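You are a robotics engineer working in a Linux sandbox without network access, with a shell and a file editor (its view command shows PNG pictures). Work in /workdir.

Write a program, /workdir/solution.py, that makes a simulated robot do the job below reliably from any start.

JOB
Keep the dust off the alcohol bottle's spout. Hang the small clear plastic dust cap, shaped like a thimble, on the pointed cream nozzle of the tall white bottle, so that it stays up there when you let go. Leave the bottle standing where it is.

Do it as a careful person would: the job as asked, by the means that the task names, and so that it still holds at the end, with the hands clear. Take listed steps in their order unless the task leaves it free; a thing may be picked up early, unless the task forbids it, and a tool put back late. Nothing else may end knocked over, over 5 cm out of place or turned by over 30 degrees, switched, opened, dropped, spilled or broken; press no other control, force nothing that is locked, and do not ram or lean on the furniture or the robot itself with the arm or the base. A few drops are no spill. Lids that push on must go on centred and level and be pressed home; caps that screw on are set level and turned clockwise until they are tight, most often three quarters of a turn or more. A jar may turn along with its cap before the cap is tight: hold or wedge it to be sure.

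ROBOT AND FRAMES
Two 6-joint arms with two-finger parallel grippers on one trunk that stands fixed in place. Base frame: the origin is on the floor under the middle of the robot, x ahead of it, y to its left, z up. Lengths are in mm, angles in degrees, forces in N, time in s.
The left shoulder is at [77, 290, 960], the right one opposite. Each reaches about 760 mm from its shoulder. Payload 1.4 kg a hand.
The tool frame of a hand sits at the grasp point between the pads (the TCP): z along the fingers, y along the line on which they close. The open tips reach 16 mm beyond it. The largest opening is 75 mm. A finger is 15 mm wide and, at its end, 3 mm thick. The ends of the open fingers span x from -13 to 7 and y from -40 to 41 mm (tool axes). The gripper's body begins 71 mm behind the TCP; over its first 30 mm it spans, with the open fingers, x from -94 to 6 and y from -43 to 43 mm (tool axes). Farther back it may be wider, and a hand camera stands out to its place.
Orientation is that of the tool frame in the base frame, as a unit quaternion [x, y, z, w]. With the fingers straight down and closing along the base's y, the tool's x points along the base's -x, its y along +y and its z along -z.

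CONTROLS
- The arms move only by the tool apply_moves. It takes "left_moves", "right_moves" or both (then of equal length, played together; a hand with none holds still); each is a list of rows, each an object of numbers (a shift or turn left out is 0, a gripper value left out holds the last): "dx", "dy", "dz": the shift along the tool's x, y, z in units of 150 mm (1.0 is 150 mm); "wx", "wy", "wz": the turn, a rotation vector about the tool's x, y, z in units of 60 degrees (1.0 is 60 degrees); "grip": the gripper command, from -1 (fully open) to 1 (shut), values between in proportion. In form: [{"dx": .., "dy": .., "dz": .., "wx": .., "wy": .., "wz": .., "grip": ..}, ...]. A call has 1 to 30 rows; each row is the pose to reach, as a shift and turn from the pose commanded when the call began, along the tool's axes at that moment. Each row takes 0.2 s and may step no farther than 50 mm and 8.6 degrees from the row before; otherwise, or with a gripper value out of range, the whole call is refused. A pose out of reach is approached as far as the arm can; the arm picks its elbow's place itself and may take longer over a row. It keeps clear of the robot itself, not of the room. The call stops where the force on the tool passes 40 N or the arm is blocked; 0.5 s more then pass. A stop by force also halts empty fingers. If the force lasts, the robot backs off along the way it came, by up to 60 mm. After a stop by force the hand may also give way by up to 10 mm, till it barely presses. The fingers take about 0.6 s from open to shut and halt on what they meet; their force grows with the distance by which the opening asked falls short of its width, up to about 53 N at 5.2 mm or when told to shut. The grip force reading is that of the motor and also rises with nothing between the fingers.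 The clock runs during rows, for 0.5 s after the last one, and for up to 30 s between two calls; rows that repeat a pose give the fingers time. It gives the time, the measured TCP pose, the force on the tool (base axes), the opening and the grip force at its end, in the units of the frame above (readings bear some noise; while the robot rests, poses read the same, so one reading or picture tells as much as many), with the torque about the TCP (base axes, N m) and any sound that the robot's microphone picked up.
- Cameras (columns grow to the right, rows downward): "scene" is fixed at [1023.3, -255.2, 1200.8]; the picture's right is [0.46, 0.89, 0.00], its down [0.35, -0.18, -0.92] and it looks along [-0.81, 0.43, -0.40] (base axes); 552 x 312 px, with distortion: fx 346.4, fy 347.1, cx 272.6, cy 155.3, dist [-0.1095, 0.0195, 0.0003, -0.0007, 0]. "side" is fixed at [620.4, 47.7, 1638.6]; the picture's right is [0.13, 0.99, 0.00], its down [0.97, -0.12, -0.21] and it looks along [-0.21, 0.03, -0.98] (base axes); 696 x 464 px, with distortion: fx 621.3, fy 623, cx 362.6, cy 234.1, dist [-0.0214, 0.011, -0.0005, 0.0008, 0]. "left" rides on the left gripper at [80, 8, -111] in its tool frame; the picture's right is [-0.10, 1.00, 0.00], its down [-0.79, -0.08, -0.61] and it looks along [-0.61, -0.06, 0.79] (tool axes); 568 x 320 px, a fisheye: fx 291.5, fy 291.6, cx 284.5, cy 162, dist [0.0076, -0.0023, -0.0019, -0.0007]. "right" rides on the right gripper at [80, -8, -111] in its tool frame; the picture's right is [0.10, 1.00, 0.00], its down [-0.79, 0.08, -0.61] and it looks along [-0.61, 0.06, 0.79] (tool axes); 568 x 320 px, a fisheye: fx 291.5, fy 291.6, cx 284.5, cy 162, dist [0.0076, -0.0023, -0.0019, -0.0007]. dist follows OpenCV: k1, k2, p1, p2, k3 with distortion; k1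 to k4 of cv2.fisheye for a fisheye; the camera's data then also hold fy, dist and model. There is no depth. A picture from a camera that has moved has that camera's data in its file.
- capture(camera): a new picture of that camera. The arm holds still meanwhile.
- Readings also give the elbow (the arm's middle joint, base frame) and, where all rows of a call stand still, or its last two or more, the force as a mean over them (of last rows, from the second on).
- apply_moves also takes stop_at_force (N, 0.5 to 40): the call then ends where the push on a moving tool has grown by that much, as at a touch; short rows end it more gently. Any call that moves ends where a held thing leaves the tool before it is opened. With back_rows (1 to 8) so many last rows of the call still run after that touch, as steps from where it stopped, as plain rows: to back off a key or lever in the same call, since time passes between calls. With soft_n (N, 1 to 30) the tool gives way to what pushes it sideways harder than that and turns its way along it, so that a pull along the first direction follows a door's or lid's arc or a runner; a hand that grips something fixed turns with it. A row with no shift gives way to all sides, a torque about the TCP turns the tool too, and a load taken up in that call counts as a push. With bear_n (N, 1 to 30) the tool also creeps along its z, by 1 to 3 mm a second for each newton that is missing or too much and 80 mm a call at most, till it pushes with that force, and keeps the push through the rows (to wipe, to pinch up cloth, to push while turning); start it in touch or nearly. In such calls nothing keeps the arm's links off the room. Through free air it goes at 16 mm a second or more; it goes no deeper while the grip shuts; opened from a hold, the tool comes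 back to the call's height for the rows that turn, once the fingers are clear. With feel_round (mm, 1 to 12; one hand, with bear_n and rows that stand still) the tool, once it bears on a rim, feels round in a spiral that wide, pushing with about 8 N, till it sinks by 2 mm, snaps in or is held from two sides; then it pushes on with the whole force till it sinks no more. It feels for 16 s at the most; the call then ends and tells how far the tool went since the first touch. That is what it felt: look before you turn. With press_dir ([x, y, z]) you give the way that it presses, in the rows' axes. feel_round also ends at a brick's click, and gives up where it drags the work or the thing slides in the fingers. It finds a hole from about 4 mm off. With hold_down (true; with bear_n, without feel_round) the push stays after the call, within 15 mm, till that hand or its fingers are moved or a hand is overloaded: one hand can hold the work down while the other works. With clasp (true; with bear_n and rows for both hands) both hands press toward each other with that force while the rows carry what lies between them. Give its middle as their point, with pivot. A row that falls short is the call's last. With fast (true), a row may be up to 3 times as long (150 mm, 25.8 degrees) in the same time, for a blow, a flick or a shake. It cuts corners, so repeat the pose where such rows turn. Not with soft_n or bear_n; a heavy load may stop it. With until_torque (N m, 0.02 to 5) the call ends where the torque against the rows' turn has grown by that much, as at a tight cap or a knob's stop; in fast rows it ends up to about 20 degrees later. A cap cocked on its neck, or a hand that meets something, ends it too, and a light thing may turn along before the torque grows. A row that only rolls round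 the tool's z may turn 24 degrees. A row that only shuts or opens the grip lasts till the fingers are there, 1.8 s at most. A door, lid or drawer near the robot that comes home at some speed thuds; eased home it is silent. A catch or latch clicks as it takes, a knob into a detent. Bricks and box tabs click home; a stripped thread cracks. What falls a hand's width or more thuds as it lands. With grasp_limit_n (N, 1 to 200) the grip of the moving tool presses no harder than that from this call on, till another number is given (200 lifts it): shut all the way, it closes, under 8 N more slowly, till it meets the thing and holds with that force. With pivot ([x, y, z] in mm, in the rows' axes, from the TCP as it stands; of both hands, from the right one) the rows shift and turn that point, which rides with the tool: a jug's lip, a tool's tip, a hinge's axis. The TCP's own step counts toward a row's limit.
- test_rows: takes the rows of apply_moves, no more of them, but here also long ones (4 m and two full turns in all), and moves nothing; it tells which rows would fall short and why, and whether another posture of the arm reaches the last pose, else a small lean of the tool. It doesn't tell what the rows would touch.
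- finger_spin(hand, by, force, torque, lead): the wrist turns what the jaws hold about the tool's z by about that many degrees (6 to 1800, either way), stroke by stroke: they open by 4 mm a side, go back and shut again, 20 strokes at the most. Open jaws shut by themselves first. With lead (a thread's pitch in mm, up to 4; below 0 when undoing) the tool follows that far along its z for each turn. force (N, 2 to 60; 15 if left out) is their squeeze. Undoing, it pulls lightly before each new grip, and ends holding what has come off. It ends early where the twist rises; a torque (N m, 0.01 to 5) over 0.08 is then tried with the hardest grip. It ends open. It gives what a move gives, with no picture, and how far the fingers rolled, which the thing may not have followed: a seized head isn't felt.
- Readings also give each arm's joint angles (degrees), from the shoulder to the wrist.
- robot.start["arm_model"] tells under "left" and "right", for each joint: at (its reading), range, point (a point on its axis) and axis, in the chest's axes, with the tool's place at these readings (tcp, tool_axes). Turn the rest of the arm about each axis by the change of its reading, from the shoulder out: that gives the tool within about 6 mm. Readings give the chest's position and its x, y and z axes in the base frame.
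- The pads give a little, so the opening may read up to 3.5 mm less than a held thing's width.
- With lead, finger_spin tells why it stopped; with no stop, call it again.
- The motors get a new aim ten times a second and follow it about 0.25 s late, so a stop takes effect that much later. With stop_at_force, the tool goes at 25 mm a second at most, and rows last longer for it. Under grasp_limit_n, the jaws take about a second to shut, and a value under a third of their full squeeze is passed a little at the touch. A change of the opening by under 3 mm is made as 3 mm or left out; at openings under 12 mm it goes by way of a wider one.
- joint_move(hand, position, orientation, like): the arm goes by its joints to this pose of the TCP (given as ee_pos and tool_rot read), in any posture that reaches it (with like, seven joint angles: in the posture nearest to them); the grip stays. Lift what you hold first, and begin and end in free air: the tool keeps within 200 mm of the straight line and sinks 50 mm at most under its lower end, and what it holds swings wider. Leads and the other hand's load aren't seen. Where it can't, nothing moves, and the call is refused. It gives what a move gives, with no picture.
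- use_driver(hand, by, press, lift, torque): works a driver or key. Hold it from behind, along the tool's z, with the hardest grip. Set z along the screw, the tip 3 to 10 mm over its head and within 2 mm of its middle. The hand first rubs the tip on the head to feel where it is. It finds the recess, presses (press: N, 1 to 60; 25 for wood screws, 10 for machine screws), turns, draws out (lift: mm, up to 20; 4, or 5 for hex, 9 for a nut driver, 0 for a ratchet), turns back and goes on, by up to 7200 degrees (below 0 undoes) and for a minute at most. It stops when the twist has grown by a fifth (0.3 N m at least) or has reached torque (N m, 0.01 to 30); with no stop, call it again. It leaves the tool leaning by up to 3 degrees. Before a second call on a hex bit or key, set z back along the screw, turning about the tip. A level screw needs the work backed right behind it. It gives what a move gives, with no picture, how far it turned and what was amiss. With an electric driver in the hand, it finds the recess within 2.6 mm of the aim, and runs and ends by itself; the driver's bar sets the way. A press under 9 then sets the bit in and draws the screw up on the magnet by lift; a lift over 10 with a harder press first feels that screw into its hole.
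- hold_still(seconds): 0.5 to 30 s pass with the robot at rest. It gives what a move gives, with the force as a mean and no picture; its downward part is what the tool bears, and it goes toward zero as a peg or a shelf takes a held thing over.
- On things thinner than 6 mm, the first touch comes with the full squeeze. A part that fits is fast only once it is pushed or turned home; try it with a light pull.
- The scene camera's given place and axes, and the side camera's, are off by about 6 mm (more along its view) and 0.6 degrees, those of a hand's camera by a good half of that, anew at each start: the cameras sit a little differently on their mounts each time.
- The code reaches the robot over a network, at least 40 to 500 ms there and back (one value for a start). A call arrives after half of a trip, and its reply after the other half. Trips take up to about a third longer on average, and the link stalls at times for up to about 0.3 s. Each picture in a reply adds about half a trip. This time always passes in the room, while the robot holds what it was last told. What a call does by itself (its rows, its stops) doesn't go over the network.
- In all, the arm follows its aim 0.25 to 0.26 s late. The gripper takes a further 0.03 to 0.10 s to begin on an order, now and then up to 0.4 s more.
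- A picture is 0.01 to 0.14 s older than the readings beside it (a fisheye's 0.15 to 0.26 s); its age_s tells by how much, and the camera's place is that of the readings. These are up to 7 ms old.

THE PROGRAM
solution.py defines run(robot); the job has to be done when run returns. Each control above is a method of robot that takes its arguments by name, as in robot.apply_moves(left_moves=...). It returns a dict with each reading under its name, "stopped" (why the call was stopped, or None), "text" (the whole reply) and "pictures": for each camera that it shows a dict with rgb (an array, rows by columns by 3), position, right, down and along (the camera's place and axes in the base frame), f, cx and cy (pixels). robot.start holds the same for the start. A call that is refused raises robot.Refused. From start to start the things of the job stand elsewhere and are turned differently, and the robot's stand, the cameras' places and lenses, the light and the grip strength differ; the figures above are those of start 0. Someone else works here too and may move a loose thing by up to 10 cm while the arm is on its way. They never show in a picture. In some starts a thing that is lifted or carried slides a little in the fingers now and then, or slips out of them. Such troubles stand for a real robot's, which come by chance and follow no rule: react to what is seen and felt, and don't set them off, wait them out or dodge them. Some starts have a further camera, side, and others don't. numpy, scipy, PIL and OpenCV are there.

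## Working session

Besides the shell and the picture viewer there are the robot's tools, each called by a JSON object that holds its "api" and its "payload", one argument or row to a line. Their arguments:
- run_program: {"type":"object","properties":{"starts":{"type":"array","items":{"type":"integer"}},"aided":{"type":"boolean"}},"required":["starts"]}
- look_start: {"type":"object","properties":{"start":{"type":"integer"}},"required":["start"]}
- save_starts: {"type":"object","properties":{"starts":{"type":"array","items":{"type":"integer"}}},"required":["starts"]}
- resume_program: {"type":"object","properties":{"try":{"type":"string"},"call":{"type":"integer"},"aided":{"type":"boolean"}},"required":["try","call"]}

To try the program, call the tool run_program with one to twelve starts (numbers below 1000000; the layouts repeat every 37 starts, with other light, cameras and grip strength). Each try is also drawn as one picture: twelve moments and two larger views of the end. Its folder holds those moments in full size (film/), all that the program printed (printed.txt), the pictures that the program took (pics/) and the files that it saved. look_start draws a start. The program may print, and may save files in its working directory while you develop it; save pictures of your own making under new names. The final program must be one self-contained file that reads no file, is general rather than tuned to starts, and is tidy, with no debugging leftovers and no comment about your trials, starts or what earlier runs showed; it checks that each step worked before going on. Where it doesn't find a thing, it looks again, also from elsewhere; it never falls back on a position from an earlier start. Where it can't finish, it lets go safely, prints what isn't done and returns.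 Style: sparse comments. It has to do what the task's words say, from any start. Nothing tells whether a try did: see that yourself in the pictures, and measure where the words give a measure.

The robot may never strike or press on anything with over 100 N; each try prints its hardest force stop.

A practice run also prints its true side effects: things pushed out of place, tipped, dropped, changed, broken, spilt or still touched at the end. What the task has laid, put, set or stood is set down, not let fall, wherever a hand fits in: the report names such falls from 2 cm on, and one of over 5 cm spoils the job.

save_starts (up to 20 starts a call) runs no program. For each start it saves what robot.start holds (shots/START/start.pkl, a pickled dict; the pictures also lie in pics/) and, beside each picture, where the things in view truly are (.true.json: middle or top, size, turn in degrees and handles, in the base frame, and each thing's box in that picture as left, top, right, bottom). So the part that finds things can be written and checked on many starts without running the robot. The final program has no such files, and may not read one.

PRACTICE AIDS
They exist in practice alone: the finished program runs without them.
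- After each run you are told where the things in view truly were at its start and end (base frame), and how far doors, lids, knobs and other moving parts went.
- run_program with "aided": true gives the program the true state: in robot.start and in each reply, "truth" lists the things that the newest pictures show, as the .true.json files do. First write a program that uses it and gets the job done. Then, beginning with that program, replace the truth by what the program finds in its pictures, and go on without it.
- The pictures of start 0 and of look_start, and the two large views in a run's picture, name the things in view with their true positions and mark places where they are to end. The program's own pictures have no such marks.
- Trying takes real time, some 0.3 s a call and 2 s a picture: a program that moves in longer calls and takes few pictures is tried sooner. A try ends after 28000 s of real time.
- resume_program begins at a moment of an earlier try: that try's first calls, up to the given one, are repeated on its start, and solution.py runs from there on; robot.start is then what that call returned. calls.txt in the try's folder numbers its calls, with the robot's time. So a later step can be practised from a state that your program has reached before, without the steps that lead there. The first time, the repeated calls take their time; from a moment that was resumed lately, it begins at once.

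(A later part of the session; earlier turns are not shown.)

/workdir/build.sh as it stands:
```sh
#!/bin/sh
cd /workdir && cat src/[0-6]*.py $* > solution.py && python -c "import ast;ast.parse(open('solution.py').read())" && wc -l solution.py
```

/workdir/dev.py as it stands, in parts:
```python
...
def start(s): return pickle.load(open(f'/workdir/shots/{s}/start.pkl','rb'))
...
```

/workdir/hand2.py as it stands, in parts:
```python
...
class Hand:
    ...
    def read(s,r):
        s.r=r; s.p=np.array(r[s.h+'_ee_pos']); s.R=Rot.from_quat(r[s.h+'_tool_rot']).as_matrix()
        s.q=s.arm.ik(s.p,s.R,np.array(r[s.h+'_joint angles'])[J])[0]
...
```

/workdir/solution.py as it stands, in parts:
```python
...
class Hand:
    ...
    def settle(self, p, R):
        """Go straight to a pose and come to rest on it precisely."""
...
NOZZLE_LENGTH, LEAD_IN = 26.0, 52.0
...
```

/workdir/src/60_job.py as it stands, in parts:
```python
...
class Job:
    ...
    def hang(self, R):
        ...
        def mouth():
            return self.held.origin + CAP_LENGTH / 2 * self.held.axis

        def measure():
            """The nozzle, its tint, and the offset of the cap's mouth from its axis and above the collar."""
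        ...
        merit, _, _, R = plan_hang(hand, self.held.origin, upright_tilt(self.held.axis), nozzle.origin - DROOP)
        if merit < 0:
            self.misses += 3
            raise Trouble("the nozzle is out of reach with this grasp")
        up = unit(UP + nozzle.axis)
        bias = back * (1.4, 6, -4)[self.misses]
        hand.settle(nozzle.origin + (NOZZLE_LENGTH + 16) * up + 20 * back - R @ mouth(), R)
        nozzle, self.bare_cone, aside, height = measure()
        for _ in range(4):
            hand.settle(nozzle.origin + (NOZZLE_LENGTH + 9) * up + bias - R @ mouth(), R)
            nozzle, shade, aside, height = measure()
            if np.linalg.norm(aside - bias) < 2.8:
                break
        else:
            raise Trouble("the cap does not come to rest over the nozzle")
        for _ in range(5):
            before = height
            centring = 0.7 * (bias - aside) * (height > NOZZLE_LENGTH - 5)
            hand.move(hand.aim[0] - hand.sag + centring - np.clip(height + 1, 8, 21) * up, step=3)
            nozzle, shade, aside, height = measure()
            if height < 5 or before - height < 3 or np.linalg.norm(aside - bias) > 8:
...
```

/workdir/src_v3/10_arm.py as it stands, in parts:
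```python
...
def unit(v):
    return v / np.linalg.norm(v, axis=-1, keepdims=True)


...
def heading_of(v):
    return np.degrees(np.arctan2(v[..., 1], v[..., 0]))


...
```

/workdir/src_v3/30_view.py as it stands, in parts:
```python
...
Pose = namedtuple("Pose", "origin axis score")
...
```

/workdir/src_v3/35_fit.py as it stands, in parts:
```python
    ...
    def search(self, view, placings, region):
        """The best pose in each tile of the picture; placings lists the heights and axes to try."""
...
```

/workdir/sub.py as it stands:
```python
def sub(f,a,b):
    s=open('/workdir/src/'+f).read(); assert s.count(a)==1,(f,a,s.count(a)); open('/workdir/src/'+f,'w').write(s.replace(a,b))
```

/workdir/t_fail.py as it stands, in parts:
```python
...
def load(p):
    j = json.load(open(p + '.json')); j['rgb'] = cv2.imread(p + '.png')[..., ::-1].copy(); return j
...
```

```bash
cd /workdir && cat > t_dep3.py <<'EOF'
import glob, pickle, re, numpy as np, solution as S
from scipy.spatial.transform import Rotation
np.set_printoptions(precision=2, suppress=True, linewidth=200)
out = []
for f in sorted(glob.glob('runs/02[3-9]*/log.pkl') + glob.glob('runs/03*/log.pkl')):
    L = pickle.load(open(f, 'rb')); rows = []; start = int(re.search(r'start(\d+)', f).group(1))
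    tr = open(f.replace('log.pkl', 'trace.txt')).read()
    mounts = [np.fromstring(m, sep=' ') for m in re.findall(r'mount_error = \[(.*)\]', tr)]
    for i, e in enumerate(L):
        F = dict(e['fits'])
        if 'hang' not in e['stack'] or 'see_held' not in F or 'see_nozzle' not in F or not e['cap'] or not e['bot'] or e['cap']['tilt'] < 90: continue
        D = np.array(e['cap']['centre']) - e['bot']['centre']
        if D[2] + 6 < 36:
            if rows: break
            continue
        n = S.Pose(*F['see_nozzle'][0]); c = S.Pose(*F['see_held'][0]); pic = e['pic']; cam = e['cam']
        if cam + '_ee_pos' not in e['pose']: continue
        p = np.array(e['pose'][cam + '_ee_pos']); R = Rotation.from_quat(e['pose'][cam + '_tool_rot']).as_matrix()
        o = np.array(pic['position']); ahead = S.unit((c.origin - o) * [1, 1, 0]); up = S.unit(S.UP + n.axis)
        off = c.origin - n.origin; bel = (off - (off @ up) * up) @ ahead
        if abs(bel) > 10: continue
        held = (c.origin - p) @ R; m = mounts[cam == 'left']
        rows.append((D @ ahead - bel, np.degrees(np.arccos(-R[2, 2])), np.degrees(np.arcsin(S.unit(o - n.origin)[2])), np.degrees(n.axis @ ahead), np.degrees(c.axis @ ahead),
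                     held[0], held[2], cam == 'left', n.score, m[2], 180 - e['cap']['tilt'], n.origin[2] - S.COLLAR, S.heading_of(ahead), e['bot']['centre'][0], D[2] + 6 - off @ up, e['pose'][cam + '_width']))
    if rows: out.append(np.r_[np.mean(rows, 0), start % 37, start])
A = np.array(out); pickle.dump(A, open('dep3.pkl', 'wb'))
names = 'err tilt elev nlean clean hx hz left score mount truetilt droop heading botx zerr width'.split()
print(len(A), 'sd', A[:, 0].std())
for k, nm in enumerate(names[1:], 1): print(nm, 'mean %.2f sd %.2f corr %.2f slope %.2f' % (A[:, k].mean(), A[:, k].std(), np.corrcoef(A[:, 0], A[:, k])[0, 1], np.polyfit(A[:, k], A[:, 0], 1)[0]))
for r in A[np.argsort(A[:, 0])][np.r_[:7, -8:0]]: print(r[:-1].round(1), int(r[-1]))
EOF
export OMP_NUM_THREADS=1; python3 t_dep3.py
```

```text
56 sd 1.6900451007397388
tilt mean 47.06 sd 3.25 corr -0.18 slope -0.09
elev mean 27.25 sd 2.99 corr 0.34 slope 0.19
nlean mean 0.61 sd 2.87 corr -0.35 slope -0.21
clean mean 0.72 sd 1.77 corr 0.23 slope 0.22
hx mean 3.47 sd 1.58 corr 0.34 slope 0.36
hz mean 12.02 sd 0.99 corr 0.20 slope 0.35
left mean 0.71 sd 0.45 corr 0.05 slope 0.18
score mean 0.82 sd 0.06 corr -0.22 slope -6.28
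mount mean -0.85 sd 4.00 corr -0.13 slope -0.06
truetilt mean 3.14 sd 2.16 corr 0.12 slope 0.09
droop mean 4.88 sd 8.65 corr 0.37 slope 0.07
heading mean -4.85 sd 29.24 corr -0.04 slope -0.00
botx mean 574.00 sd 53.22 corr -0.18 slope -0.01
zerr mean 1.72 sd 0.79 corr -0.59 slope -1.28
width mean 20.44 sd 0.21 corr -0.33 slope -2.68
[ -2.5  45.9  27.8   2.8  -0.1   3.   11.2   1.    0.8   0.8   1.5   1.1 -17.4 565.    3.5  20.8  34. ] 542084
[ -1.8  52.   21.3   3.9   2.7   1.8  11.3   1.    0.7   2.    2.   -8.4 -24.4 650.    1.3  20.7  23. ] 449499
[ -1.8  44.1  28.7  -2.4   0.6   1.5  10.1   0.    0.9  10.6   4.   16.   41.3 516.    3.4  20.7   3. ] 455140
[ -1.5  52.1  21.8   3.3   3.    0.9  11.1   1.    0.8  -2.    2.5  -9.7 -25.  650.    1.7  20.7  23. ] 910408
[ -1.1  44.1  28.1   5.7   0.6   1.1  11.4   0.    0.9  -8.9   2.5  -6.3  33.5 570.    1.7  20.3  15. ] 621097
[ -1.   43.9  28.6   1.    0.1   2.1  12.8   1.    0.8  -1.5   1.5   5.3 -21.  622.    3.   20.5   6. ] 963893
[ -1.   46.2  27.    3.8  -0.2   1.3  12.1   0.    0.9  -2.3   1.5  -1.   38.9 523.    2.3  20.6   4. ] 660454
[  2.6  44.2  29.6   0.7  -0.6   2.9  12.    1.    0.8   0.9   1.    2.5 -23.9 583.    0.9  20.1  31. ] 393452
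[  2.8  44.   28.8   4.3  -0.9   1.8  11.9   1.    0.8   9.6   1.5  -6.9 -19.9 538.    0.1  20.3   0. ] 100122
[  3.1  46.2  28.   -1.7   1.1   3.5  12.4   1.    0.8  -6.6   2.5  13.8 -24.6 542.    0.4  20.6  18. ] 103581
[  3.4  46.3  28.5  -3.   -0.3   4.9  10.5   1.    0.8   2.2   4.5  13.4 -25.5 542.    0.1  20.8  18. ] 376974
[  4.   44.2  29.9  -2.7  -0.1   3.6  11.8   1.    0.8  -6.1   4.5  12.4 -25.6 542.    1.   20.7  18. ] 133514
[  4.   44.3  30.   -2.7  -0.2   4.   12.3   1.    0.8  -6.1   4.5  12.3 -25.6 542.    0.3  20.7  18. ] 133514
[  4.5  46.3  28.9  -1.6   1.1   5.7  12.8   1.    0.8  -1.1   3.   10.2 -19.9 601.   -0.1  20.3  21. ] 380455
[  6.2  52.1  25.7  -4.    8.2   5.5  11.9   0.    0.6  -3.9   2.   23.5  44.1 561.    1.3  20.3  25. ] 123457
```

```bash
cd /workdir && python3 - <<'EOF'
from sub import sub
sub('60_job.py', """        for _ in range(4):
            hand.settle(nozzle.origin + (NOZZLE_LENGTH + 9) * up + bias - R @ mouth(), R)
            nozzle, shade, aside, height = measure()
            if np.linalg.norm(aside - bias) < 2.8:
""", """        for tolerance in (1.6, 1.9, 2.4, 2.8, 3.2):
            hand.settle(nozzle.origin + (NOZZLE_LENGTH + 9) * up + bias - R @ mouth(), R)
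            nozzle, shade, aside, height = measure()
            if np.linalg.norm(aside - bias) < tolerance:
""")
EOF
./build.sh && awk 'length>120' solution.py | wc -l && python3 -c "import solution" && diff sol_final_031.py solution.py
```

```text
1089 solution.py
0
951,955c951,958
<     def face_nozzle(self, hand, R, mouth):
<         """Stand off the nozzle, where the held cap does not hide it, and find it in the hand's camera."""
<         back = unit(-R[:, 2] * [1, 1, 0])
<         for aside in (26, -26):
<             self.approach(hand, self.bench.bottle + 70 * back + 66 * UP + aside * R[:, 1] - R @ mouth, R)
---
>     def face_nozzle(self, hand, heading, mouth):
>         """Stand off the nozzle, where the held cap does not hide it, and find it in the hand's camera.
>         A faint match counts once a look from elsewhere agrees with it."""
>         faint = []
>         for tilt, distance, aside in ((44, 72, 26), (41, 90, -26), (38, 105, 45)):
>             R = attitude(heading, tilt)
>             place = self.bench.bottle - distance * level(heading) + 66 * UP + aside * R[:, 1] - R @ mouth
>             self.approach(hand, *hand.raised(place, R, 0))
959,961c962,966
<             if pose.score > 0.63:
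<                 self.bench.bottle = np.r_[pose.origin[:2], COLLAR]
<                 return view, pose
---
>             if pose.score > 0.45:
>                 if pose.score > 0.63 or any(np.linalg.norm(pose.origin - other) < 10 for other in faint):
>                     self.bench.bottle = np.r_[pose.origin[:2], COLLAR]
>                     return view, pose
>                 faint.append(pose.origin)
984c989
<         view, nozzle = self.face_nozzle(hand, R, mouth())
---
>         view, nozzle = self.face_nozzle(hand, heading_of(R[:, 2]), mouth())
991c996
<         bias = back * (0, 5, -5)[self.misses]
---
>         bias = back * (1.4, 6, -4)[self.misses]
994c999
<         for _ in range(4):
---
>         for tolerance in (1.6, 1.9, 2.4, 2.8, 3.2):
997c1002
<             if np.linalg.norm(aside - bias) < 2.8:
---
>             if np.linalg.norm(aside - bias) < tolerance:
1003c1008,1009
<             hand.move(hand.aim[0] - hand.sag - np.clip(height + 1, 8, 21) * up, step=3)
---
>             centring = 0.7 * (bias - aside) * (height > NOZZLE_LENGTH - 5)
>             hand.move(hand.aim[0] - hand.sag + centring - np.clip(height + 1, 8, 21) * up, step=3)
1016c1022
<         view, nozzle = self.face_nozzle(plan.hand, plan.R, GRASP - 22 * (UP @ plan.R))
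---
>         view, nozzle = self.face_nozzle(plan.hand, heading_of(plan.R[:, 2]), GRASP - 22 * (UP @ plan.R))
```

{"api": "run_program", "payload": {
  "starts": [492534,736626,32074,513600,826712,594023,890261,773927,104895,30573,471573,422297]
}}

```text
start 492534: the program ran to its end; ended at 126 s after 60 calls; force stops 0; side effects: none; picture: runs/036_start492534/film.png
truly, at the start (base frame, mm): clear dust cap middle [587.0, -20.0, 761.0], turned -90.0 degrees; alcohol bottle cap middle [619.0, 167.0, 868.0], turned 106.0 degrees; stencil case middle [512.0, 250.0, 754.0], turned -90.0 degrees; plastic pry pick middle [545.0, 250.0, 753.0], turned -90.0 degrees; grey screwdriver middle [528.0, 343.0, 761.0], turned 125.0 degrees; flux syringe cap middle [529.0, 310.0, 762.0], turned 118.0 degrees; alcohol bottle middle [619.0, 167.0, 806.0], turned 106.0 degrees; earpiece speaker middle [554.0, 298.0, 754.0], turned -89.0 degrees; flux syringe middle [562.0, 328.0, 762.0], turned 118.0 degrees; phone battery middle [617.0, 270.0, 760.0], turned -91.0 degrees; toothbrush middle [525.0, 417.0, 758.0], turned 129.0 degrees; opened phone middle [629.0, 268.0, 757.0], turned -91.0 degrees
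truly, at the end (base frame, mm): clear dust cap middle [619.0, 167.0, 879.0], turned -144.0 degrees; alcohol bottle cap middle [619.0, 167.0, 868.0], turned 106.0 degrees; grey screwdriver middle [528.0, 343.0, 761.0], turned 125.0 degrees; flux syringe cap middle [529.0, 310.0, 762.0], turned 118.0 degrees; toothbrush middle [525.0, 417.0, 758.0], turned 129.0 degrees; stencil case middle [512.0, 250.0, 754.0], turned -90.0 degrees; used wick piece middle [551.0, 386.0, 753.0], turned -90.0 degrees; flux syringe middle [562.0, 328.0, 762.0], turned 118.0 degrees; earpiece speaker middle [554.0, 298.0, 754.0], turned -89.0 degrees; plastic pry pick middle [545.0, 250.0, 753.0], turned -90.0 degrees; soldering iron middle [471.0, 605.0, 764.0], turned 180.0 degrees; crumpled tissue middle [600.0, 440.0, 760.0]; steel spatula middle [608.0, 407.0, 755.0], turned 128.0 degrees; phone main board middle [545.0, 562.0, 773.0], turned -64.0 degrees; soldering iron cord middle [491.0, 495.0, 687.0]; board holder middle [560.0, 573.0, 769.0], turned -64.0 degrees
truly, parts that move: ring light thumbscrew turns from 0 (shut) to 360 (open) degrees: -0 at the start, -0 to -0 on the way, -0 at the end; plate temperature dial turns from 0 (shut) to 270 (open) degrees: 0 at the start, 0 to 0 on the way, 0 at the end; preheating plate switch turns from 0 (shut) to 44 (open) degrees: -0 at the start, -0 to -0 on the way, -0 at the end; tweezers arm turns from 0 (shut) to 3 (open) degrees: -0 at the start, -0 to -0 on the way, -0 at the end
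The cap hangs on the nozzle.

start 736626: the program ran to its end; ended at 182 s after 67 calls; force stops 0; side effects: none; picture: runs/036_start736626/film.png
truly, at the start (base frame, mm): clear dust cap middle [537.0, -70.0, 761.0], turned -90.0 degrees; alcohol bottle cap middle [604.0, 128.0, 868.0], turned 152.0 degrees; stencil case middle [462.0, 200.0, 754.0], turned -90.0 degrees; grey screwdriver middle [479.0, 293.0, 761.0], turned 125.0 degrees; plastic pry pick middle [495.0, 200.0, 753.0], turned -90.0 degrees; flux syringe cap middle [479.0, 260.0, 762.0], turned 118.0 degrees; earpiece speaker middle [504.0, 248.0, 754.0], turned -89.0 degrees; flux syringe middle [512.0, 278.0, 762.0], turned 118.0 degrees; alcohol bottle middle [604.0, 128.0, 806.0], turned 152.0 degrees; phone battery middle [567.0, 220.0, 760.0], turned -91.0 degrees; toothbrush middle [475.0, 367.0, 758.0], turned 129.0 degrees; opened phone middle [579.0, 218.0, 757.0], turned -91.0 degrees; flex cable middle [583.0, 289.0, 755.0], turned -90.0 degrees; charging board middle [577.0, 314.0, 754.0], turned -90.0 degrees; steel spatula middle [558.0, 357.0, 755.0], turned 128.0 degrees; crumpled tissue middle [550.0, 390.0, 760.0]
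truly, at the end (base frame, mm): clear dust cap middle [604.0, 128.0, 879.0], turned -144.0 degrees; alcohol bottle cap middle [604.0, 128.0, 868.0], turned 152.0 degrees; toothbrush middle [475.0, 367.0, 758.0], turned 129.0 degrees; grey screwdriver middle [479.0, 293.0, 761.0], turned 125.0 degrees; flux syringe cap middle [479.0, 260.0, 762.0], turned 118.0 degrees; used wick piece middle [501.0, 336.0, 753.0], turned -90.0 degrees; soldering iron middle [421.0, 555.0, 764.0], turned 180.0 degrees; flux syringe middle [512.0, 278.0, 762.0], turned 118.0 degrees; stencil case middle [462.0, 200.0, 754.0], turned -90.0 degrees; phone main board middle [495.0, 512.0, 773.0], turned -64.0 degrees; earpiece speaker middle [504.0, 248.0, 754.0], turned -89.0 degrees; zoom knob middle [472.0, 677.0, 997.0], turned to 0.0 degrees (shut 0.0, open 270.0); crumpled tissue middle [550.0, 390.0, 760.0]; board holder middle [510.0, 523.0, 769.0], turned -64.0 degrees; steel spatula middle [558.0, 357.0, 755.0], turned 128.0 degrees; plastic pry pick middle [495.0, 200.0, 753.0], turned -90.0 degrees
truly, parts that move: ring light thumbscrew turns from 0 (shut) to 360 (open) degrees: -0 at the start, -0 to -0 on the way, -0 at the end; zoom knob turns from 0 (shut) to 270 (open) degrees: 0 at the start, 0 to 0 on the way, 0 at the end; plate temperature dial turns from 0 (shut) to 270 (open) degrees: 0 at the start, 0 to 0 on the way, 0 at the end; preheating plate switch turns from 0 (shut) to 44 (open) degrees: -0 at the start, -0 to -0 on the way, -0 at the end; tweezers arm turns from 0 (shut) to 3 (open) degrees: -0 at the start, -0 to -0 on the way, -0 at the end
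The cap hangs on the nozzle.

start 32074: the program ran to its end; ended at 142 s after 62 calls; force stops 0; side effects: none; picture: runs/036_start32074/film.png
truly, at the start (base frame, mm): clear dust cap middle [587.0, -20.0, 761.0], turned -90.0 degrees; alcohol bottle cap middle [579.0, 92.0, 868.0], turned 56.0 degrees; stencil case middle [512.0, 250.0, 754.0], turned -90.0 degrees; grey screwdriver middle [528.0, 343.0, 761.0], turned 125.0 degrees; alcohol bottle middle [579.0, 92.0, 806.0], turned 56.0 degrees; plastic pry pick middle [545.0, 250.0, 753.0], turned -90.0 degrees; earpiece speaker middle [554.0, 298.0, 754.0], turned -89.0 degrees; flux syringe middle [562.0, 328.0, 762.0], turned 118.0 degrees; toothbrush middle [525.0, 417.0, 758.0], turned 129.0 degrees; phone battery middle [617.0, 270.0, 760.0], turned -91.0 degrees; opened phone middle [629.0, 268.0, 757.0], turned -91.0 degrees
truly, at the end (base frame, mm): clear dust cap middle [579.0, 92.0, 879.0], turned -161.0 degrees; alcohol bottle cap middle [579.0, 92.0, 868.0], turned 56.0 degrees; grey screwdriver middle [528.0, 343.0, 761.0], turned 125.0 degrees; flux syringe cap middle [529.0, 310.0, 762.0], turned 118.0 degrees; toothbrush middle [525.0, 417.0, 758.0], turned 129.0 degrees; stencil case middle [512.0, 250.0, 754.0], turned -90.0 degrees; used wick piece middle [551.0, 386.0, 753.0], turned -90.0 degrees; flux syringe middle [562.0, 328.0, 762.0], turned 118.0 degrees; earpiece speaker middle [554.0, 298.0, 754.0], turned -89.0 degrees; plastic pry pick middle [545.0, 250.0, 753.0], turned -90.0 degrees; soldering iron middle [471.0, 605.0, 764.0], turned 180.0 degrees; steel spatula middle [608.0, 407.0, 755.0], turned 128.0 degrees; crumpled tissue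 middle [600.0, 440.0, 760.0]; phone main board middle [545.0, 562.0, 773.0], turned -64.0 degrees; soldering iron cord middle [491.0, 495.0, 687.0]; board holder middle [560.0, 573.0, 769.0], turned -64.0 degrees
truly, parts that move: ring light thumbscrew turns from 0 (shut) to 360 (open) degrees: -0 at the start, -0 to -0 on the way, -0 at the end; plate temperature dial turns from 0 (shut) to 270 (open) degrees: 0 at the start, 0 to 0 on the way, 0 at the end; preheating plate switch turns from 0 (shut) to 44 (open) degrees: -0 at the start, -0 to -0 on the way, -0 at the end; tweezers arm turns from 0 (shut) to 3 (open) degrees: -0 at the start, -0 to -0 on the way, -0 at the end
The cap hangs on the nozzle.

start 513600: the program ran to its end; ended at 137 s after 68 calls; force stops 0; side effects: none; picture: runs/036_start513600/film.png
truly, at the start (base frame, mm): clear dust cap middle [587.0, -120.0, 761.0], turned -90.0 degrees; alcohol bottle cap middle [516.0, 37.0, 868.0], turned -50.0 degrees; alcohol bottle middle [516.0, 37.0, 806.0], turned -50.0 degrees; stencil case middle [512.0, 150.0, 754.0], turned -90.0 degrees; grey screwdriver middle [529.0, 243.0, 761.0], turned 125.0 degrees; flux syringe cap middle [529.0, 210.0, 762.0], turned 118.0 degrees; plastic pry pick middle [545.0, 150.0, 753.0], turned -90.0 degrees; earpiece speaker middle [554.0, 198.0, 754.0], turned -89.0 degrees; flux syringe middle [562.0, 228.0, 762.0], turned 118.0 degrees; toothbrush middle [525.0, 317.0, 758.0], turned 129.0 degrees; used wick piece middle [551.0, 286.0, 753.0], turned -90.0 degrees; phone battery middle [617.0, 170.0, 760.0], turned -91.0 degrees
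truly, at the end (base frame, mm): clear dust cap middle [517.0, 37.0, 879.0], turned -169.0 degrees; alcohol bottle cap middle [516.0, 37.0, 868.0], turned -50.0 degrees; soldering iron middle [471.0, 505.0, 764.0], turned 180.0 degrees; ring light thumbscrew middle [539.0, 607.0, 971.0], turned to -0.0 degrees (shut 0.0, open 360.0); zoom knob middle [522.0, 627.0, 997.0], turned to 0.0 degrees (shut 0.0, open 270.0); toothbrush middle [525.0, 317.0, 758.0], turned 129.0 degrees; grey screwdriver middle [529.0, 243.0, 761.0], turned 125.0 degrees; phone main board middle [545.0, 462.0, 773.0], turned -64.0 degrees; used wick piece middle [551.0, 286.0, 753.0], turned -90.0 degrees; board holder middle [560.0, 473.0, 769.0], turned -64.0 degrees; flux syringe cap middle [529.0, 210.0, 762.0], turned 118.0 degrees; microscope head middle [562.0, 650.0, 1048.0], slid to -0.0 (shut -20.0, open 20.0); solder wick spool middle [511.0, 555.0, 764.0], turned -90.0 degrees; holder jaw middle [572.0, 479.0, 771.0], slid to -0.1 (shut -3.0, open 8.0); soldering iron cord middle [491.0, 395.0, 687.0]; flux syringe middle [562.0, 228.0, 762.0], turned 118.0 degrees
truly, parts that move: ring light thumbscrew turns from 0 (shut) to 360 (open) degrees: -0 at the start, -0 to -0 on the way, -0 at the end; zoom knob turns from 0 (shut) to 270 (open) degrees: 0 at the start, 0 to 0 on the way, 0 at the end; microscope head slides from -20 (shut) to 20 (open) mm: -0 at the start, -0 to -0 on the way, -0 at the end; holder jaw slides from -3 (shut) to 8 (open) mm: -0.1 at the start, -0.1 to -0.1 on the way, -0.1 at the end; plate temperature dial turns from 0 (shut) to 270 (open) degrees: 0 at the start, 0 to 0 on the way, 0 at the end; preheating plate switch turns from 0 (shut) to 44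 (open) degrees: -0 at the start, -0 to -0 on the way, -0 at the end
The cap hangs on the nozzle.

start 826712: the program ran to its end; ended at 170 s after 63 calls; force stops 0; side effects: none; picture: runs/036_start826712/film.png
truly, at the start (base frame, mm): clear dust cap middle [637.0, -20.0, 761.0], turned -90.0 degrees; alcohol bottle cap middle [601.0, 130.0, 868.0], turned 169.0 degrees; alcohol bottle middle [601.0, 130.0, 806.0], turned 169.0 degrees; stencil case middle [562.0, 250.0, 754.0], turned -90.0 degrees; plastic pry pick middle [595.0, 250.0, 753.0], turned -90.0 degrees; grey screwdriver middle [579.0, 343.0, 761.0], turned 125.0 degrees; flux syringe cap middle [579.0, 310.0, 762.0], turned 118.0 degrees; earpiece speaker middle [604.0, 298.0, 754.0], turned -89.0 degrees; flux syringe middle [612.0, 328.0, 762.0], turned 118.0 degrees
truly, at the end (base frame, mm): clear dust cap middle [601.0, 129.0, 879.0], turned -179.0 degrees; alcohol bottle cap middle [601.0, 130.0, 868.0], turned 169.0 degrees; grey screwdriver middle [579.0, 343.0, 761.0], turned 125.0 degrees; toothbrush middle [575.0, 417.0, 758.0], turned 129.0 degrees; flux syringe cap middle [579.0, 310.0, 762.0], turned 118.0 degrees; stencil case middle [562.0, 250.0, 754.0], turned -90.0 degrees; used wick piece middle [601.0, 386.0, 753.0], turned -90.0 degrees; flux syringe middle [612.0, 328.0, 762.0], turned 118.0 degrees; earpiece speaker middle [604.0, 298.0, 754.0], turned -89.0 degrees; soldering iron middle [521.0, 605.0, 764.0], turned 180.0 degrees; plastic pry pick middle [595.0, 250.0, 753.0], turned -90.0 degrees; soldering iron cord middle [541.0, 495.0, 687.0]; phone main board middle [595.0, 562.0, 773.0], turned -64.0 degrees; alcohol bottle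 middle [601.0, 130.0, 806.0], turned 169.0 degrees; crumpled tissue middle [650.0, 440.0, 760.0]; steel spatula middle [658.0, 407.0, 755.0], turned 128.0 degrees
truly, parts that move: plate temperature dial turns from 0 (shut) to 270 (open) degrees: 0 at the start, 0 to 0 on the way, 0 at the end; preheating plate switch turns from 0 (shut) to 44 (open) degrees: -0 at the start, -0 to -0 on the way, -0 at the end; tweezers arm turns from 0 (shut) to 3 (open) degrees: -0 at the start, -0 to -0 on the way, -0 at the end
The cap hangs on the nozzle.

start 594023: the program ran to its end; ended at 144 s after 59 calls; force stops 0; side effects: none; picture: runs/036_start594023/film.png
truly, at the start (base frame, mm): clear dust cap middle [537.0, -70.0, 761.0], turned -90.0 degrees; alcohol bottle cap middle [561.0, 116.0, 868.0], turned -15.0 degrees; stencil case middle [462.0, 200.0, 754.0], turned -90.0 degrees; grey screwdriver middle [479.0, 293.0, 761.0], turned 125.0 degrees; flux syringe cap middle [479.0, 260.0, 762.0], turned 118.0 degrees; plastic pry pick middle [495.0, 200.0, 753.0], turned -90.0 degrees; earpiece speaker middle [504.0, 248.0, 754.0], turned -89.0 degrees; alcohol bottle middle [561.0, 116.0, 806.0], turned -15.0 degrees; flux syringe middle [512.0, 278.0, 762.0], turned 118.0 degrees; toothbrush middle [475.0, 367.0, 758.0], turned 129.0 degrees; used wick piece middle [501.0, 336.0, 753.0], turned -90.0 degrees; phone battery middle [567.0, 220.0, 760.0], turned -91.0 degrees; opened phone middle [579.0, 218.0, 757.0], turned -91.0 degrees; flex cable middle [583.0, 289.0, 755.0], turned -90.0 degrees; steel spatula middle [558.0, 357.0, 755.0], turned 128.0 degrees; charging board middle [577.0, 314.0, 754.0], turned -90.0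 degrees
truly, at the end (base frame, mm): clear dust cap middle [561.0, 116.0, 879.0], turned -161.0 degrees; alcohol bottle cap middle [561.0, 116.0, 868.0], turned -15.0 degrees; toothbrush middle [475.0, 367.0, 758.0], turned 129.0 degrees; grey screwdriver middle [479.0, 293.0, 761.0], turned 125.0 degrees; flux syringe cap middle [479.0, 260.0, 762.0], turned 118.0 degrees; used wick piece middle [501.0, 336.0, 753.0], turned -90.0 degrees; soldering iron middle [421.0, 555.0, 764.0], turned 180.0 degrees; flux syringe middle [512.0, 278.0, 762.0], turned 118.0 degrees; phone main board middle [495.0, 512.0, 773.0], turned -64.0 degrees; stencil case middle [462.0, 200.0, 754.0], turned -90.0 degrees; earpiece speaker middle [504.0, 248.0, 754.0], turned -89.0 degrees; crumpled tissue middle [550.0, 390.0, 760.0]; board holder middle [510.0, 523.0, 769.0], turned -64.0 degrees; steel spatula middle [558.0, 357.0, 755.0], turned 128.0 degrees; plastic pry pick middle [495.0, 200.0, 753.0], turned -90.0 degrees; holder jaw middle [522.0, 529.0, 771.0], slid to -0.1 (shut -3.0, open 8.0)
truly, parts that move: ring light thumbscrew turns from 0 (shut) to 360 (open) degrees: -0 at the start, -0 to -0 on the way, -0 at the end; plate temperature dial turns from 0 (shut) to 270 (open) degrees: 0 at the start, 0 to 0 on the way, 0 at the end; preheating plate switch turns from 0 (shut) to 44 (open) degrees: -0 at the start, -0 to -0 on the way, -0 at the end; tweezers arm turns from 0 (shut) to 3 (open) degrees: -0 at the start, -0 to -0 on the way, -0 at the end; holder jaw slides from -3 (shut) to 8 (open) mm: -0.1 at the start, -0.1 to -0.1 on the way, -0.1 at the end
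The cap hangs on the nozzle.

start 890261: the program ran to its end; ended at 139 s after 62 calls; force stops 0; side effects: none; picture: runs/036_start890261/film.png
truly, at the start (base frame, mm): clear dust cap middle [587.0, -70.0, 761.0], turned -90.0 degrees; alcohol bottle cap middle [523.0, 31.0, 868.0], turned 96.0 degrees; alcohol bottle middle [523.0, 31.0, 806.0], turned 96.0 degrees; stencil case middle [512.0, 200.0, 754.0], turned -90.0 degrees; plastic pry pick middle [545.0, 200.0, 753.0], turned -90.0 degrees; grey screwdriver middle [529.0, 293.0, 761.0], turned 125.0 degrees; flux syringe cap middle [529.0, 260.0, 762.0], turned 118.0 degrees; earpiece speaker middle [554.0, 248.0, 754.0], turned -89.0 degrees; flux syringe middle [562.0, 278.0, 762.0], turned 118.0 degrees; phone battery middle [617.0, 220.0, 760.0], turned -91.0 degrees
truly, at the end (base frame, mm): clear dust cap middle [523.0, 31.0, 879.0], turned -167.0 degrees; alcohol bottle cap middle [523.0, 31.0, 868.0], turned 96.0 degrees; grey screwdriver middle [529.0, 293.0, 761.0], turned 125.0 degrees; toothbrush middle [525.0, 367.0, 758.0], turned 129.0 degrees; soldering iron middle [471.0, 555.0, 764.0], turned 180.0 degrees; flux syringe cap middle [529.0, 260.0, 762.0], turned 118.0 degrees; used wick piece middle [551.0, 336.0, 753.0], turned -90.0 degrees; stencil case middle [512.0, 200.0, 754.0], turned -90.0 degrees; ring light thumbscrew middle [539.0, 657.0, 971.0], turned to -0.0 degrees (shut 0.0, open 360.0); flux syringe middle [562.0, 278.0, 762.0], turned 118.0 degrees; zoom knob middle [522.0, 677.0, 997.0], turned to 0.0 degrees (shut 0.0, open 270.0); phone main board middle [545.0, 512.0, 773.0], turned -64.0 degrees; earpiece speaker middle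 [554.0, 248.0, 754.0], turned -89.0 degrees; soldering iron cord middle [491.0, 445.0, 687.0]; board holder middle [560.0, 523.0, 769.0], turned -64.0 degrees; plastic pry pick middle [545.0, 200.0, 753.0], turned -90.0 degrees
truly, parts that move: ring light thumbscrew turns from 0 (shut) to 360 (open) degrees: -0 at the start, -0 to -0 on the way, -0 at the end; zoom knob turns from 0 (shut) to 270 (open) degrees: 0 at the start, 0 to 0 on the way, 0 at the end; plate temperature dial turns from 0 (shut) to 270 (open) degrees: 0 at the start, 0 to 0 on the way, 0 at the end; preheating plate switch turns from 0 (shut) to 44 (open) degrees: -0 at the start, -0 to -0 on the way, -0 at the end; tweezers arm turns from 0 (shut) to 3 (open) degrees: -0 at the start, -0 to -0 on the way, -0 at the end
The cap hangs on the nozzle.

start 773927: the program ran to its end; ended at 124 s after 58 calls; force stops 0; side effects: none; picture: runs/036_start773927/film.png
truly, at the start (base frame, mm): clear dust cap middle [587.0, -70.0, 761.0], turned -90.0 degrees; alcohol bottle cap middle [551.0, 107.0, 868.0], turned -20.0 degrees; alcohol bottle middle [551.0, 107.0, 806.0], turned -20.0 degrees; stencil case middle [512.0, 200.0, 754.0], turned -90.0 degrees; grey screwdriver middle [528.0, 293.0, 761.0], turned 125.0 degrees; flux syringe cap middle [529.0, 260.0, 762.0], turned 118.0 degrees; plastic pry pick middle [545.0, 200.0, 753.0], turned -90.0 degrees; earpiece speaker middle [554.0, 248.0, 754.0], turned -89.0 degrees; flux syringe middle [562.0, 278.0, 762.0], turned 118.0 degrees; toothbrush middle [525.0, 367.0, 758.0], turned 129.0 degrees; used wick piece middle [551.0, 336.0, 753.0], turned -90.0 degrees; phone battery middle [617.0, 220.0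, 760.0], turned -91.0 degrees; opened phone middle [629.0, 218.0, 757.0], turned -91.0 degrees; flex cable middle [633.0, 289.0, 755.0], turned -90.0 degrees; steel spatula middle [608.0, 357.0, 755.0], turned 128.0 degrees; charging board middle [627.0, 314.0, 754.0], turned -90.0 degrees
truly, at the end (base frame, mm): clear dust cap middle [551.0, 107.0, 879.0], turned -166.0 degrees; alcohol bottle cap middle [551.0, 107.0, 868.0], turned -20.0 degrees; grey screwdriver middle [528.0, 293.0, 761.0], turned 125.0 degrees; toothbrush middle [525.0, 367.0, 758.0], turned 129.0 degrees; solder offcut middle [534.0, 404.0, 753.0], turned -90.0 degrees; soldering iron middle [471.0, 555.0, 764.0], turned 180.0 degrees; flux syringe cap middle [529.0, 260.0, 762.0], turned 118.0 degrees; used wick piece middle [551.0, 336.0, 753.0], turned -90.0 degrees; stencil case middle [512.0, 200.0, 754.0], turned -90.0 degrees; flux syringe middle [562.0, 278.0, 762.0], turned 118.0 degrees; phone main board middle [545.0, 512.0, 773.0], turned -64.0 degrees; earpiece speaker middle [554.0, 248.0, 754.0], turned -89.0 degrees; soldering iron cord middle [491.0, 445.0, 687.0]; board holder middle [560.0, 523.0, 769.0], turned -64.0 degrees; plastic pry pick middle [545.0, 200.0, 753.0], turned -90.0 degrees; crumpled tissue middle [600.0, 390.0, 760.0]
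truly, parts that move: ring light thumbscrew turns from 0 (shut) to 360 (open) degrees: -0 at the start, -0 to -0 on the way, -0 at the end; zoom knob turns from 0 (shut) to 270 (open) degrees: 0 at the start, 0 to 0 on the way, 0 at the end; plate temperature dial turns from 0 (shut) to 270 (open) degrees: 0 at the start, 0 to 0 on the way, 0 at the end; preheating plate switch turns from 0 (shut) to 44 (open) degrees: -0 at the start, -0 to -0 on the way, -0 at the end
The cap hangs on the nozzle.

start 104895: the program ran to its end; ended at 158 s after 58 calls; force stops 0; side effects: none; picture: runs/036_start104895/film.png
truly, at the start (base frame, mm): clear dust cap middle [587.0, -20.0, 761.0], turned -90.0 degrees; alcohol bottle cap middle [538.0, 156.0, 868.0], turned -86.0 degrees; alcohol bottle middle [538.0, 156.0, 806.0], turned -86.0 degrees; stencil case middle [512.0, 250.0, 754.0], turned -90.0 degrees; plastic pry pick middle [545.0, 250.0, 753.0], turned -90.0 degrees; grey screwdriver middle [529.0, 343.0, 761.0], turned 125.0 degrees; flux syringe cap middle [529.0, 310.0, 762.0], turned 118.0 degrees; earpiece speaker middle [554.0, 298.0, 754.0], turned -89.0 degrees; flux syringe middle [562.0, 328.0, 762.0], turned 118.0 degrees; phone battery middle [617.0, 270.0, 760.0], turned -91.0 degrees; used wick piece middle [551.0, 386.0, 753.0], turned -90.0 degrees; toothbrush middle [525.0, 417.0, 758.0], turned 129.0 degrees; opened phone middle [629.0, 268.0, 757.0], turned -91.0 degrees
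truly, at the end (base frame, mm): clear dust cap middle [539.0, 156.0, 879.0], turned -159.0 degrees; alcohol bottle cap middle [538.0, 156.0, 868.0], turned -86.0 degrees; grey screwdriver middle [529.0, 343.0, 761.0], turned 125.0 degrees; toothbrush middle [525.0, 417.0, 758.0], turned 129.0 degrees; flux syringe cap middle [529.0, 310.0, 762.0], turned 118.0 degrees; stencil case middle [512.0, 250.0, 754.0], turned -90.0 degrees; solder offcut middle [534.0, 454.0, 753.0], turned -90.0 degrees; used wick piece middle [551.0, 386.0, 753.0], turned -90.0 degrees; flux syringe middle [562.0, 328.0, 762.0], turned 118.0 degrees; earpiece speaker middle [554.0, 298.0, 754.0], turned -89.0 degrees; plastic pry pick middle [545.0, 250.0, 753.0], turned -90.0 degrees; soldering iron middle [471.0, 605.0, 764.0], turned 180.0 degrees; alcohol bottle middle [538.0, 156.0, 806.0], turned -86.0 degrees; phone main board middle [545.0, 562.0, 773.0], turned -64.0 degrees; crumpled tissue middle [600.0, 440.0, 760.0]; steel spatula middle [608.0, 407.0, 755.0], turned 128.0 degrees
truly, parts that move: plate temperature dial turns from 0 (shut) to 270 (open) degrees: 0 at the start, 0 to 0 on the way, 0 at the end; preheating plate switch turns from 0 (shut) to 44 (open) degrees: -0 at the start, -0 to -0 on the way, -0 at the end
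The cap hangs on the nozzle.

start 30573: the program ran to its end; ended at 150 s after 64 calls; force stops 0; side effects: none; picture: runs/036_start30573/film.png
truly, at the start (base frame, mm): clear dust cap middle [537.0, -70.0, 761.0], turned -90.0 degrees; alcohol bottle cap middle [478.0, 74.0, 868.0], turned -106.0 degrees; alcohol bottle middle [478.0, 74.0, 806.0], turned -106.0 degrees; stencil case middle [462.0, 200.0, 754.0], turned -90.0 degrees; grey screwdriver middle [479.0, 293.0, 761.0], turned 125.0 degrees; plastic pry pick middle [495.0, 200.0, 753.0], turned -90.0 degrees; flux syringe cap middle [479.0, 260.0, 762.0], turned 118.0 degrees; earpiece speaker middle [504.0, 248.0, 754.0], turned -89.0 degrees; flux syringe middle [512.0, 278.0, 762.0], turned 118.0 degrees; phone battery middle [567.0, 220.0, 760.0], turned -91.0 degrees; used wick piece middle [501.0, 336.0, 753.0], turned -90.0 degrees; toothbrush middle [475.0, 367.0, 758.0], turned 129.0 degrees; opened phone middle [579.0, 218.0, 757.0], turned -91.0 degrees; flex cable middle [583.0, 289.0, 755.0], turned -90.0 degrees; charging board middle [577.0, 314.0, 754.0], turned -90.0 degrees; steel spatula middle [558.0, 357.0, 755.0], turned 128.0 degrees
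truly, at the end (base frame, mm): clear dust cap middle [478.0, 74.0, 879.0], turned -166.0 degrees; alcohol bottle cap middle [478.0, 74.0, 868.0], turned -106.0 degrees; toothbrush middle [475.0, 367.0, 758.0], turned 129.0 degrees; grey screwdriver middle [479.0, 293.0, 761.0], turned 125.0 degrees; flux syringe cap middle [479.0, 260.0, 762.0], turned 118.0 degrees; soldering iron middle [421.0, 555.0, 764.0], turned 180.0 degrees; used wick piece middle [501.0, 336.0, 753.0], turned -90.0 degrees; ring light thumbscrew middle [489.0, 657.0, 971.0], turned to -0.0 degrees (shut 0.0, open 360.0); flux syringe middle [512.0, 278.0, 762.0], turned 118.0 degrees; phone main board middle [495.0, 512.0, 773.0], turned -64.0 degrees; stencil case middle [462.0, 200.0, 754.0], turned -90.0 degrees; earpiece speaker middle [504.0, 248.0, 754.0], turned -89.0 degrees; crumpled tissue middle [550.0, 390.0, 760.0]; board holder middle [510.0, 523.0, 769.0], turned -64.0 degrees; steel spatula middle [558.0, 357.0, 755.0], turned 128.0 degrees; holder jaw middle [522.0, 529.0, 771.0], slid to -0.1 (shut -3.0, open 8.0)
truly, parts that move: ring light thumbscrew turns from 0 (shut) to 360 (open) degrees: -0 at the start, -0 to -0 on the way, -0 at the end; plate temperature dial turns from 0 (shut) to 270 (open) degrees: 0 at the start, 0 to 0 on the way, 0 at the end; preheating plate switch turns from 0 (shut) to 44 (open) degrees: -0 at the start, -0 to -0 on the way, -0 at the end; zoom knob turns from 0 (shut) to 270 (open) degrees: 0 at the start, 0 to 0 on the way, 0 at the end; holder jaw slides from -3 (shut) to 8 (open) mm: -0.1 at the start, -0.1 to -0.1 on the way, -0.1 at the end
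The cap hangs on the nozzle.

start 471573: the program ran to its end; ended at 168 s after 78 calls; force stops 0; side effects: none; picture: runs/036_start471573/film.png
truly, at the start (base frame, mm): clear dust cap middle [587.0, -70.0, 761.0], turned -90.0 degrees; alcohol bottle cap middle [536.0, 107.0, 868.0], turned 44.0 degrees; alcohol bottle middle [536.0, 107.0, 806.0], turned 44.0 degrees; stencil case middle [512.0, 200.0, 754.0], turned -90.0 degrees; grey screwdriver middle [529.0, 293.0, 761.0], turned 125.0 degrees; plastic pry pick middle [545.0, 200.0, 753.0], turned -90.0 degrees; earpiece speaker middle [554.0, 248.0, 754.0], turned -89.0 degrees; flux syringe middle [562.0, 278.0, 762.0], turned 118.0 degrees; toothbrush middle [525.0, 367.0, 758.0], turned 129.0 degrees; used wick piece middle [551.0, 336.0, 753.0], turned -90.0 degrees; phone battery middle [617.0, 220.0, 760.0], turned -91.0 degrees; opened phone middle [629.0, 218.0, 757.0], turned -91.0 degrees; flex cable middle [633.0, 289.0, 755.0], turned -90.0 degrees; steel spatula middle [608.0, 357.0, 755.0], turned 128.0 degrees; charging board middle [627.0, 314.0, 754.0], turned -90.0 degrees
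truly, at the end (base frame, mm): clear dust cap middle [536.0, 107.0, 879.0], turned -151.0 degrees; alcohol bottle cap middle [536.0, 107.0, 868.0], turned 44.0 degrees; grey screwdriver middle [529.0, 293.0, 761.0], turned 125.0 degrees; toothbrush middle [525.0, 367.0, 758.0], turned 129.0 degrees; flux syringe cap middle [529.0, 260.0, 762.0], turned 118.0 degrees; solder offcut middle [534.0, 404.0, 753.0], turned -90.0 degrees; soldering iron middle [471.0, 555.0, 764.0], turned 180.0 degrees; used wick piece middle [551.0, 336.0, 753.0], turned -90.0 degrees; stencil case middle [512.0, 200.0, 754.0], turned -90.0 degrees; flux syringe middle [562.0, 278.0, 762.0], turned 118.0 degrees; earpiece speaker middle [554.0, 248.0, 754.0], turned -89.0 degrees; phone main board middle [545.0, 512.0, 773.0], turned -64.0 degrees; zoom knob middle [522.0, 677.0, 997.0], turned to 0.0 degrees (shut 0.0, open 270.0); plastic pry pick middle [545.0, 200.0, 753.0], turned -90.0 degrees; soldering iron cord middle [491.0, 445.0, 687.0]; board holder middle [560.0, 523.0, 769.0], turned -64.0 degrees
truly, parts that move: ring light thumbscrew turns from 0 (shut) to 360 (open) degrees: -0 at the start, -0 to -0 on the way, -0 at the end; zoom knob turns from 0 (shut) to 270 (open) degrees: 0 at the start, 0 to 0 on the way, 0 at the end; plate temperature dial turns from 0 (shut) to 270 (open) degrees: 0 at the start, 0 to 0 on the way, 0 at the end; preheating plate switch turns from 0 (shut) to 44 (open) degrees: -0 at the start, -0 to -0 on the way, -0 at the end
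Setback: the cap did not go onto the nozzle.
The cap hangs on the nozzle.

start 422297: the program ran to its end; ended at 138 s after 60 calls; force stops 0; side effects: none; picture: runs/036_start422297/film.png
truly, at the start (base frame, mm): clear dust cap middle [537.0, -20.0, 761.0], turned -90.0 degrees; alcohol bottle cap middle [476.0, 135.0, 868.0], turned -100.0 degrees; alcohol bottle middle [476.0, 135.0, 806.0], turned -100.0 degrees; stencil case middle [462.0, 250.0, 754.0], turned -90.0 degrees; plastic pry pick middle [495.0, 250.0, 753.0], turned -90.0 degrees; flux syringe cap middle [479.0, 310.0, 762.0], turned 118.0 degrees; grey screwdriver middle [478.0, 343.0, 761.0], turned 125.0 degrees; earpiece speaker middle [504.0, 298.0, 754.0], turned -89.0 degrees; flux syringe middle [512.0, 328.0, 762.0], turned 118.0 degrees; phone battery middle [567.0, 270.0, 760.0], turned -91.0 degrees; opened phone middle [579.0, 268.0, 757.0], turned -91.0 degrees; used wick piece middle [501.0, 386.0, 753.0], turned -90.0 degrees; toothbrush middle [475.0, 417.0, 758.0], turned 129.0 degrees; flex cable middle [583.0, 339.0, 755.0], turned -90.0 degrees; charging board middle [577.0, 364.0, 754.0], turned -90.0 degrees; steel spatula middle [558.0, 407.0, 755.0], turned 128.0 degrees
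truly, at the end (base frame, mm): clear dust cap middle [476.0, 135.0, 879.0], turned -159.0 degrees; alcohol bottle cap middle [476.0, 135.0, 868.0], turned -100.0 degrees; grey screwdriver middle [478.0, 343.0, 761.0], turned 125.0 degrees; toothbrush middle [475.0, 417.0, 758.0], turned 129.0 degrees; flux syringe cap middle [479.0, 310.0, 762.0], turned 118.0 degrees; stencil case middle [462.0, 250.0, 754.0], turned -90.0 degrees; used wick piece middle [501.0, 386.0, 753.0], turned -90.0 degrees; flux syringe middle [512.0, 328.0, 762.0], turned 118.0 degrees; earpiece speaker middle [504.0, 298.0, 754.0], turned -89.0 degrees; plastic pry pick middle [495.0, 250.0, 753.0], turned -90.0 degrees; alcohol bottle middle [476.0, 135.0, 806.0], turned -100.0 degrees; soldering iron middle [421.0, 605.0, 764.0], turned 180.0 degrees; crumpled tissue middle [550.0, 440.0, 760.0]; steel spatula middle [558.0, 407.0, 755.0], turned 128.0 degrees; phone main board middle [495.0, 562.0, 773.0], turned -64.0 degrees; charging board middle [577.0, 364.0, 754.0], turned -90.0 degrees
truly, parts that move: plate temperature dial turns from 0 (shut) to 270 (open) degrees: 0 at the start, 0 to 0 on the way, 0 at the end; preheating plate switch turns from 0 (shut) to 44 (open) degrees: -0 at the start, -0 to -0 on the way, -0 at the end
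The cap hangs on the nozzle.
```

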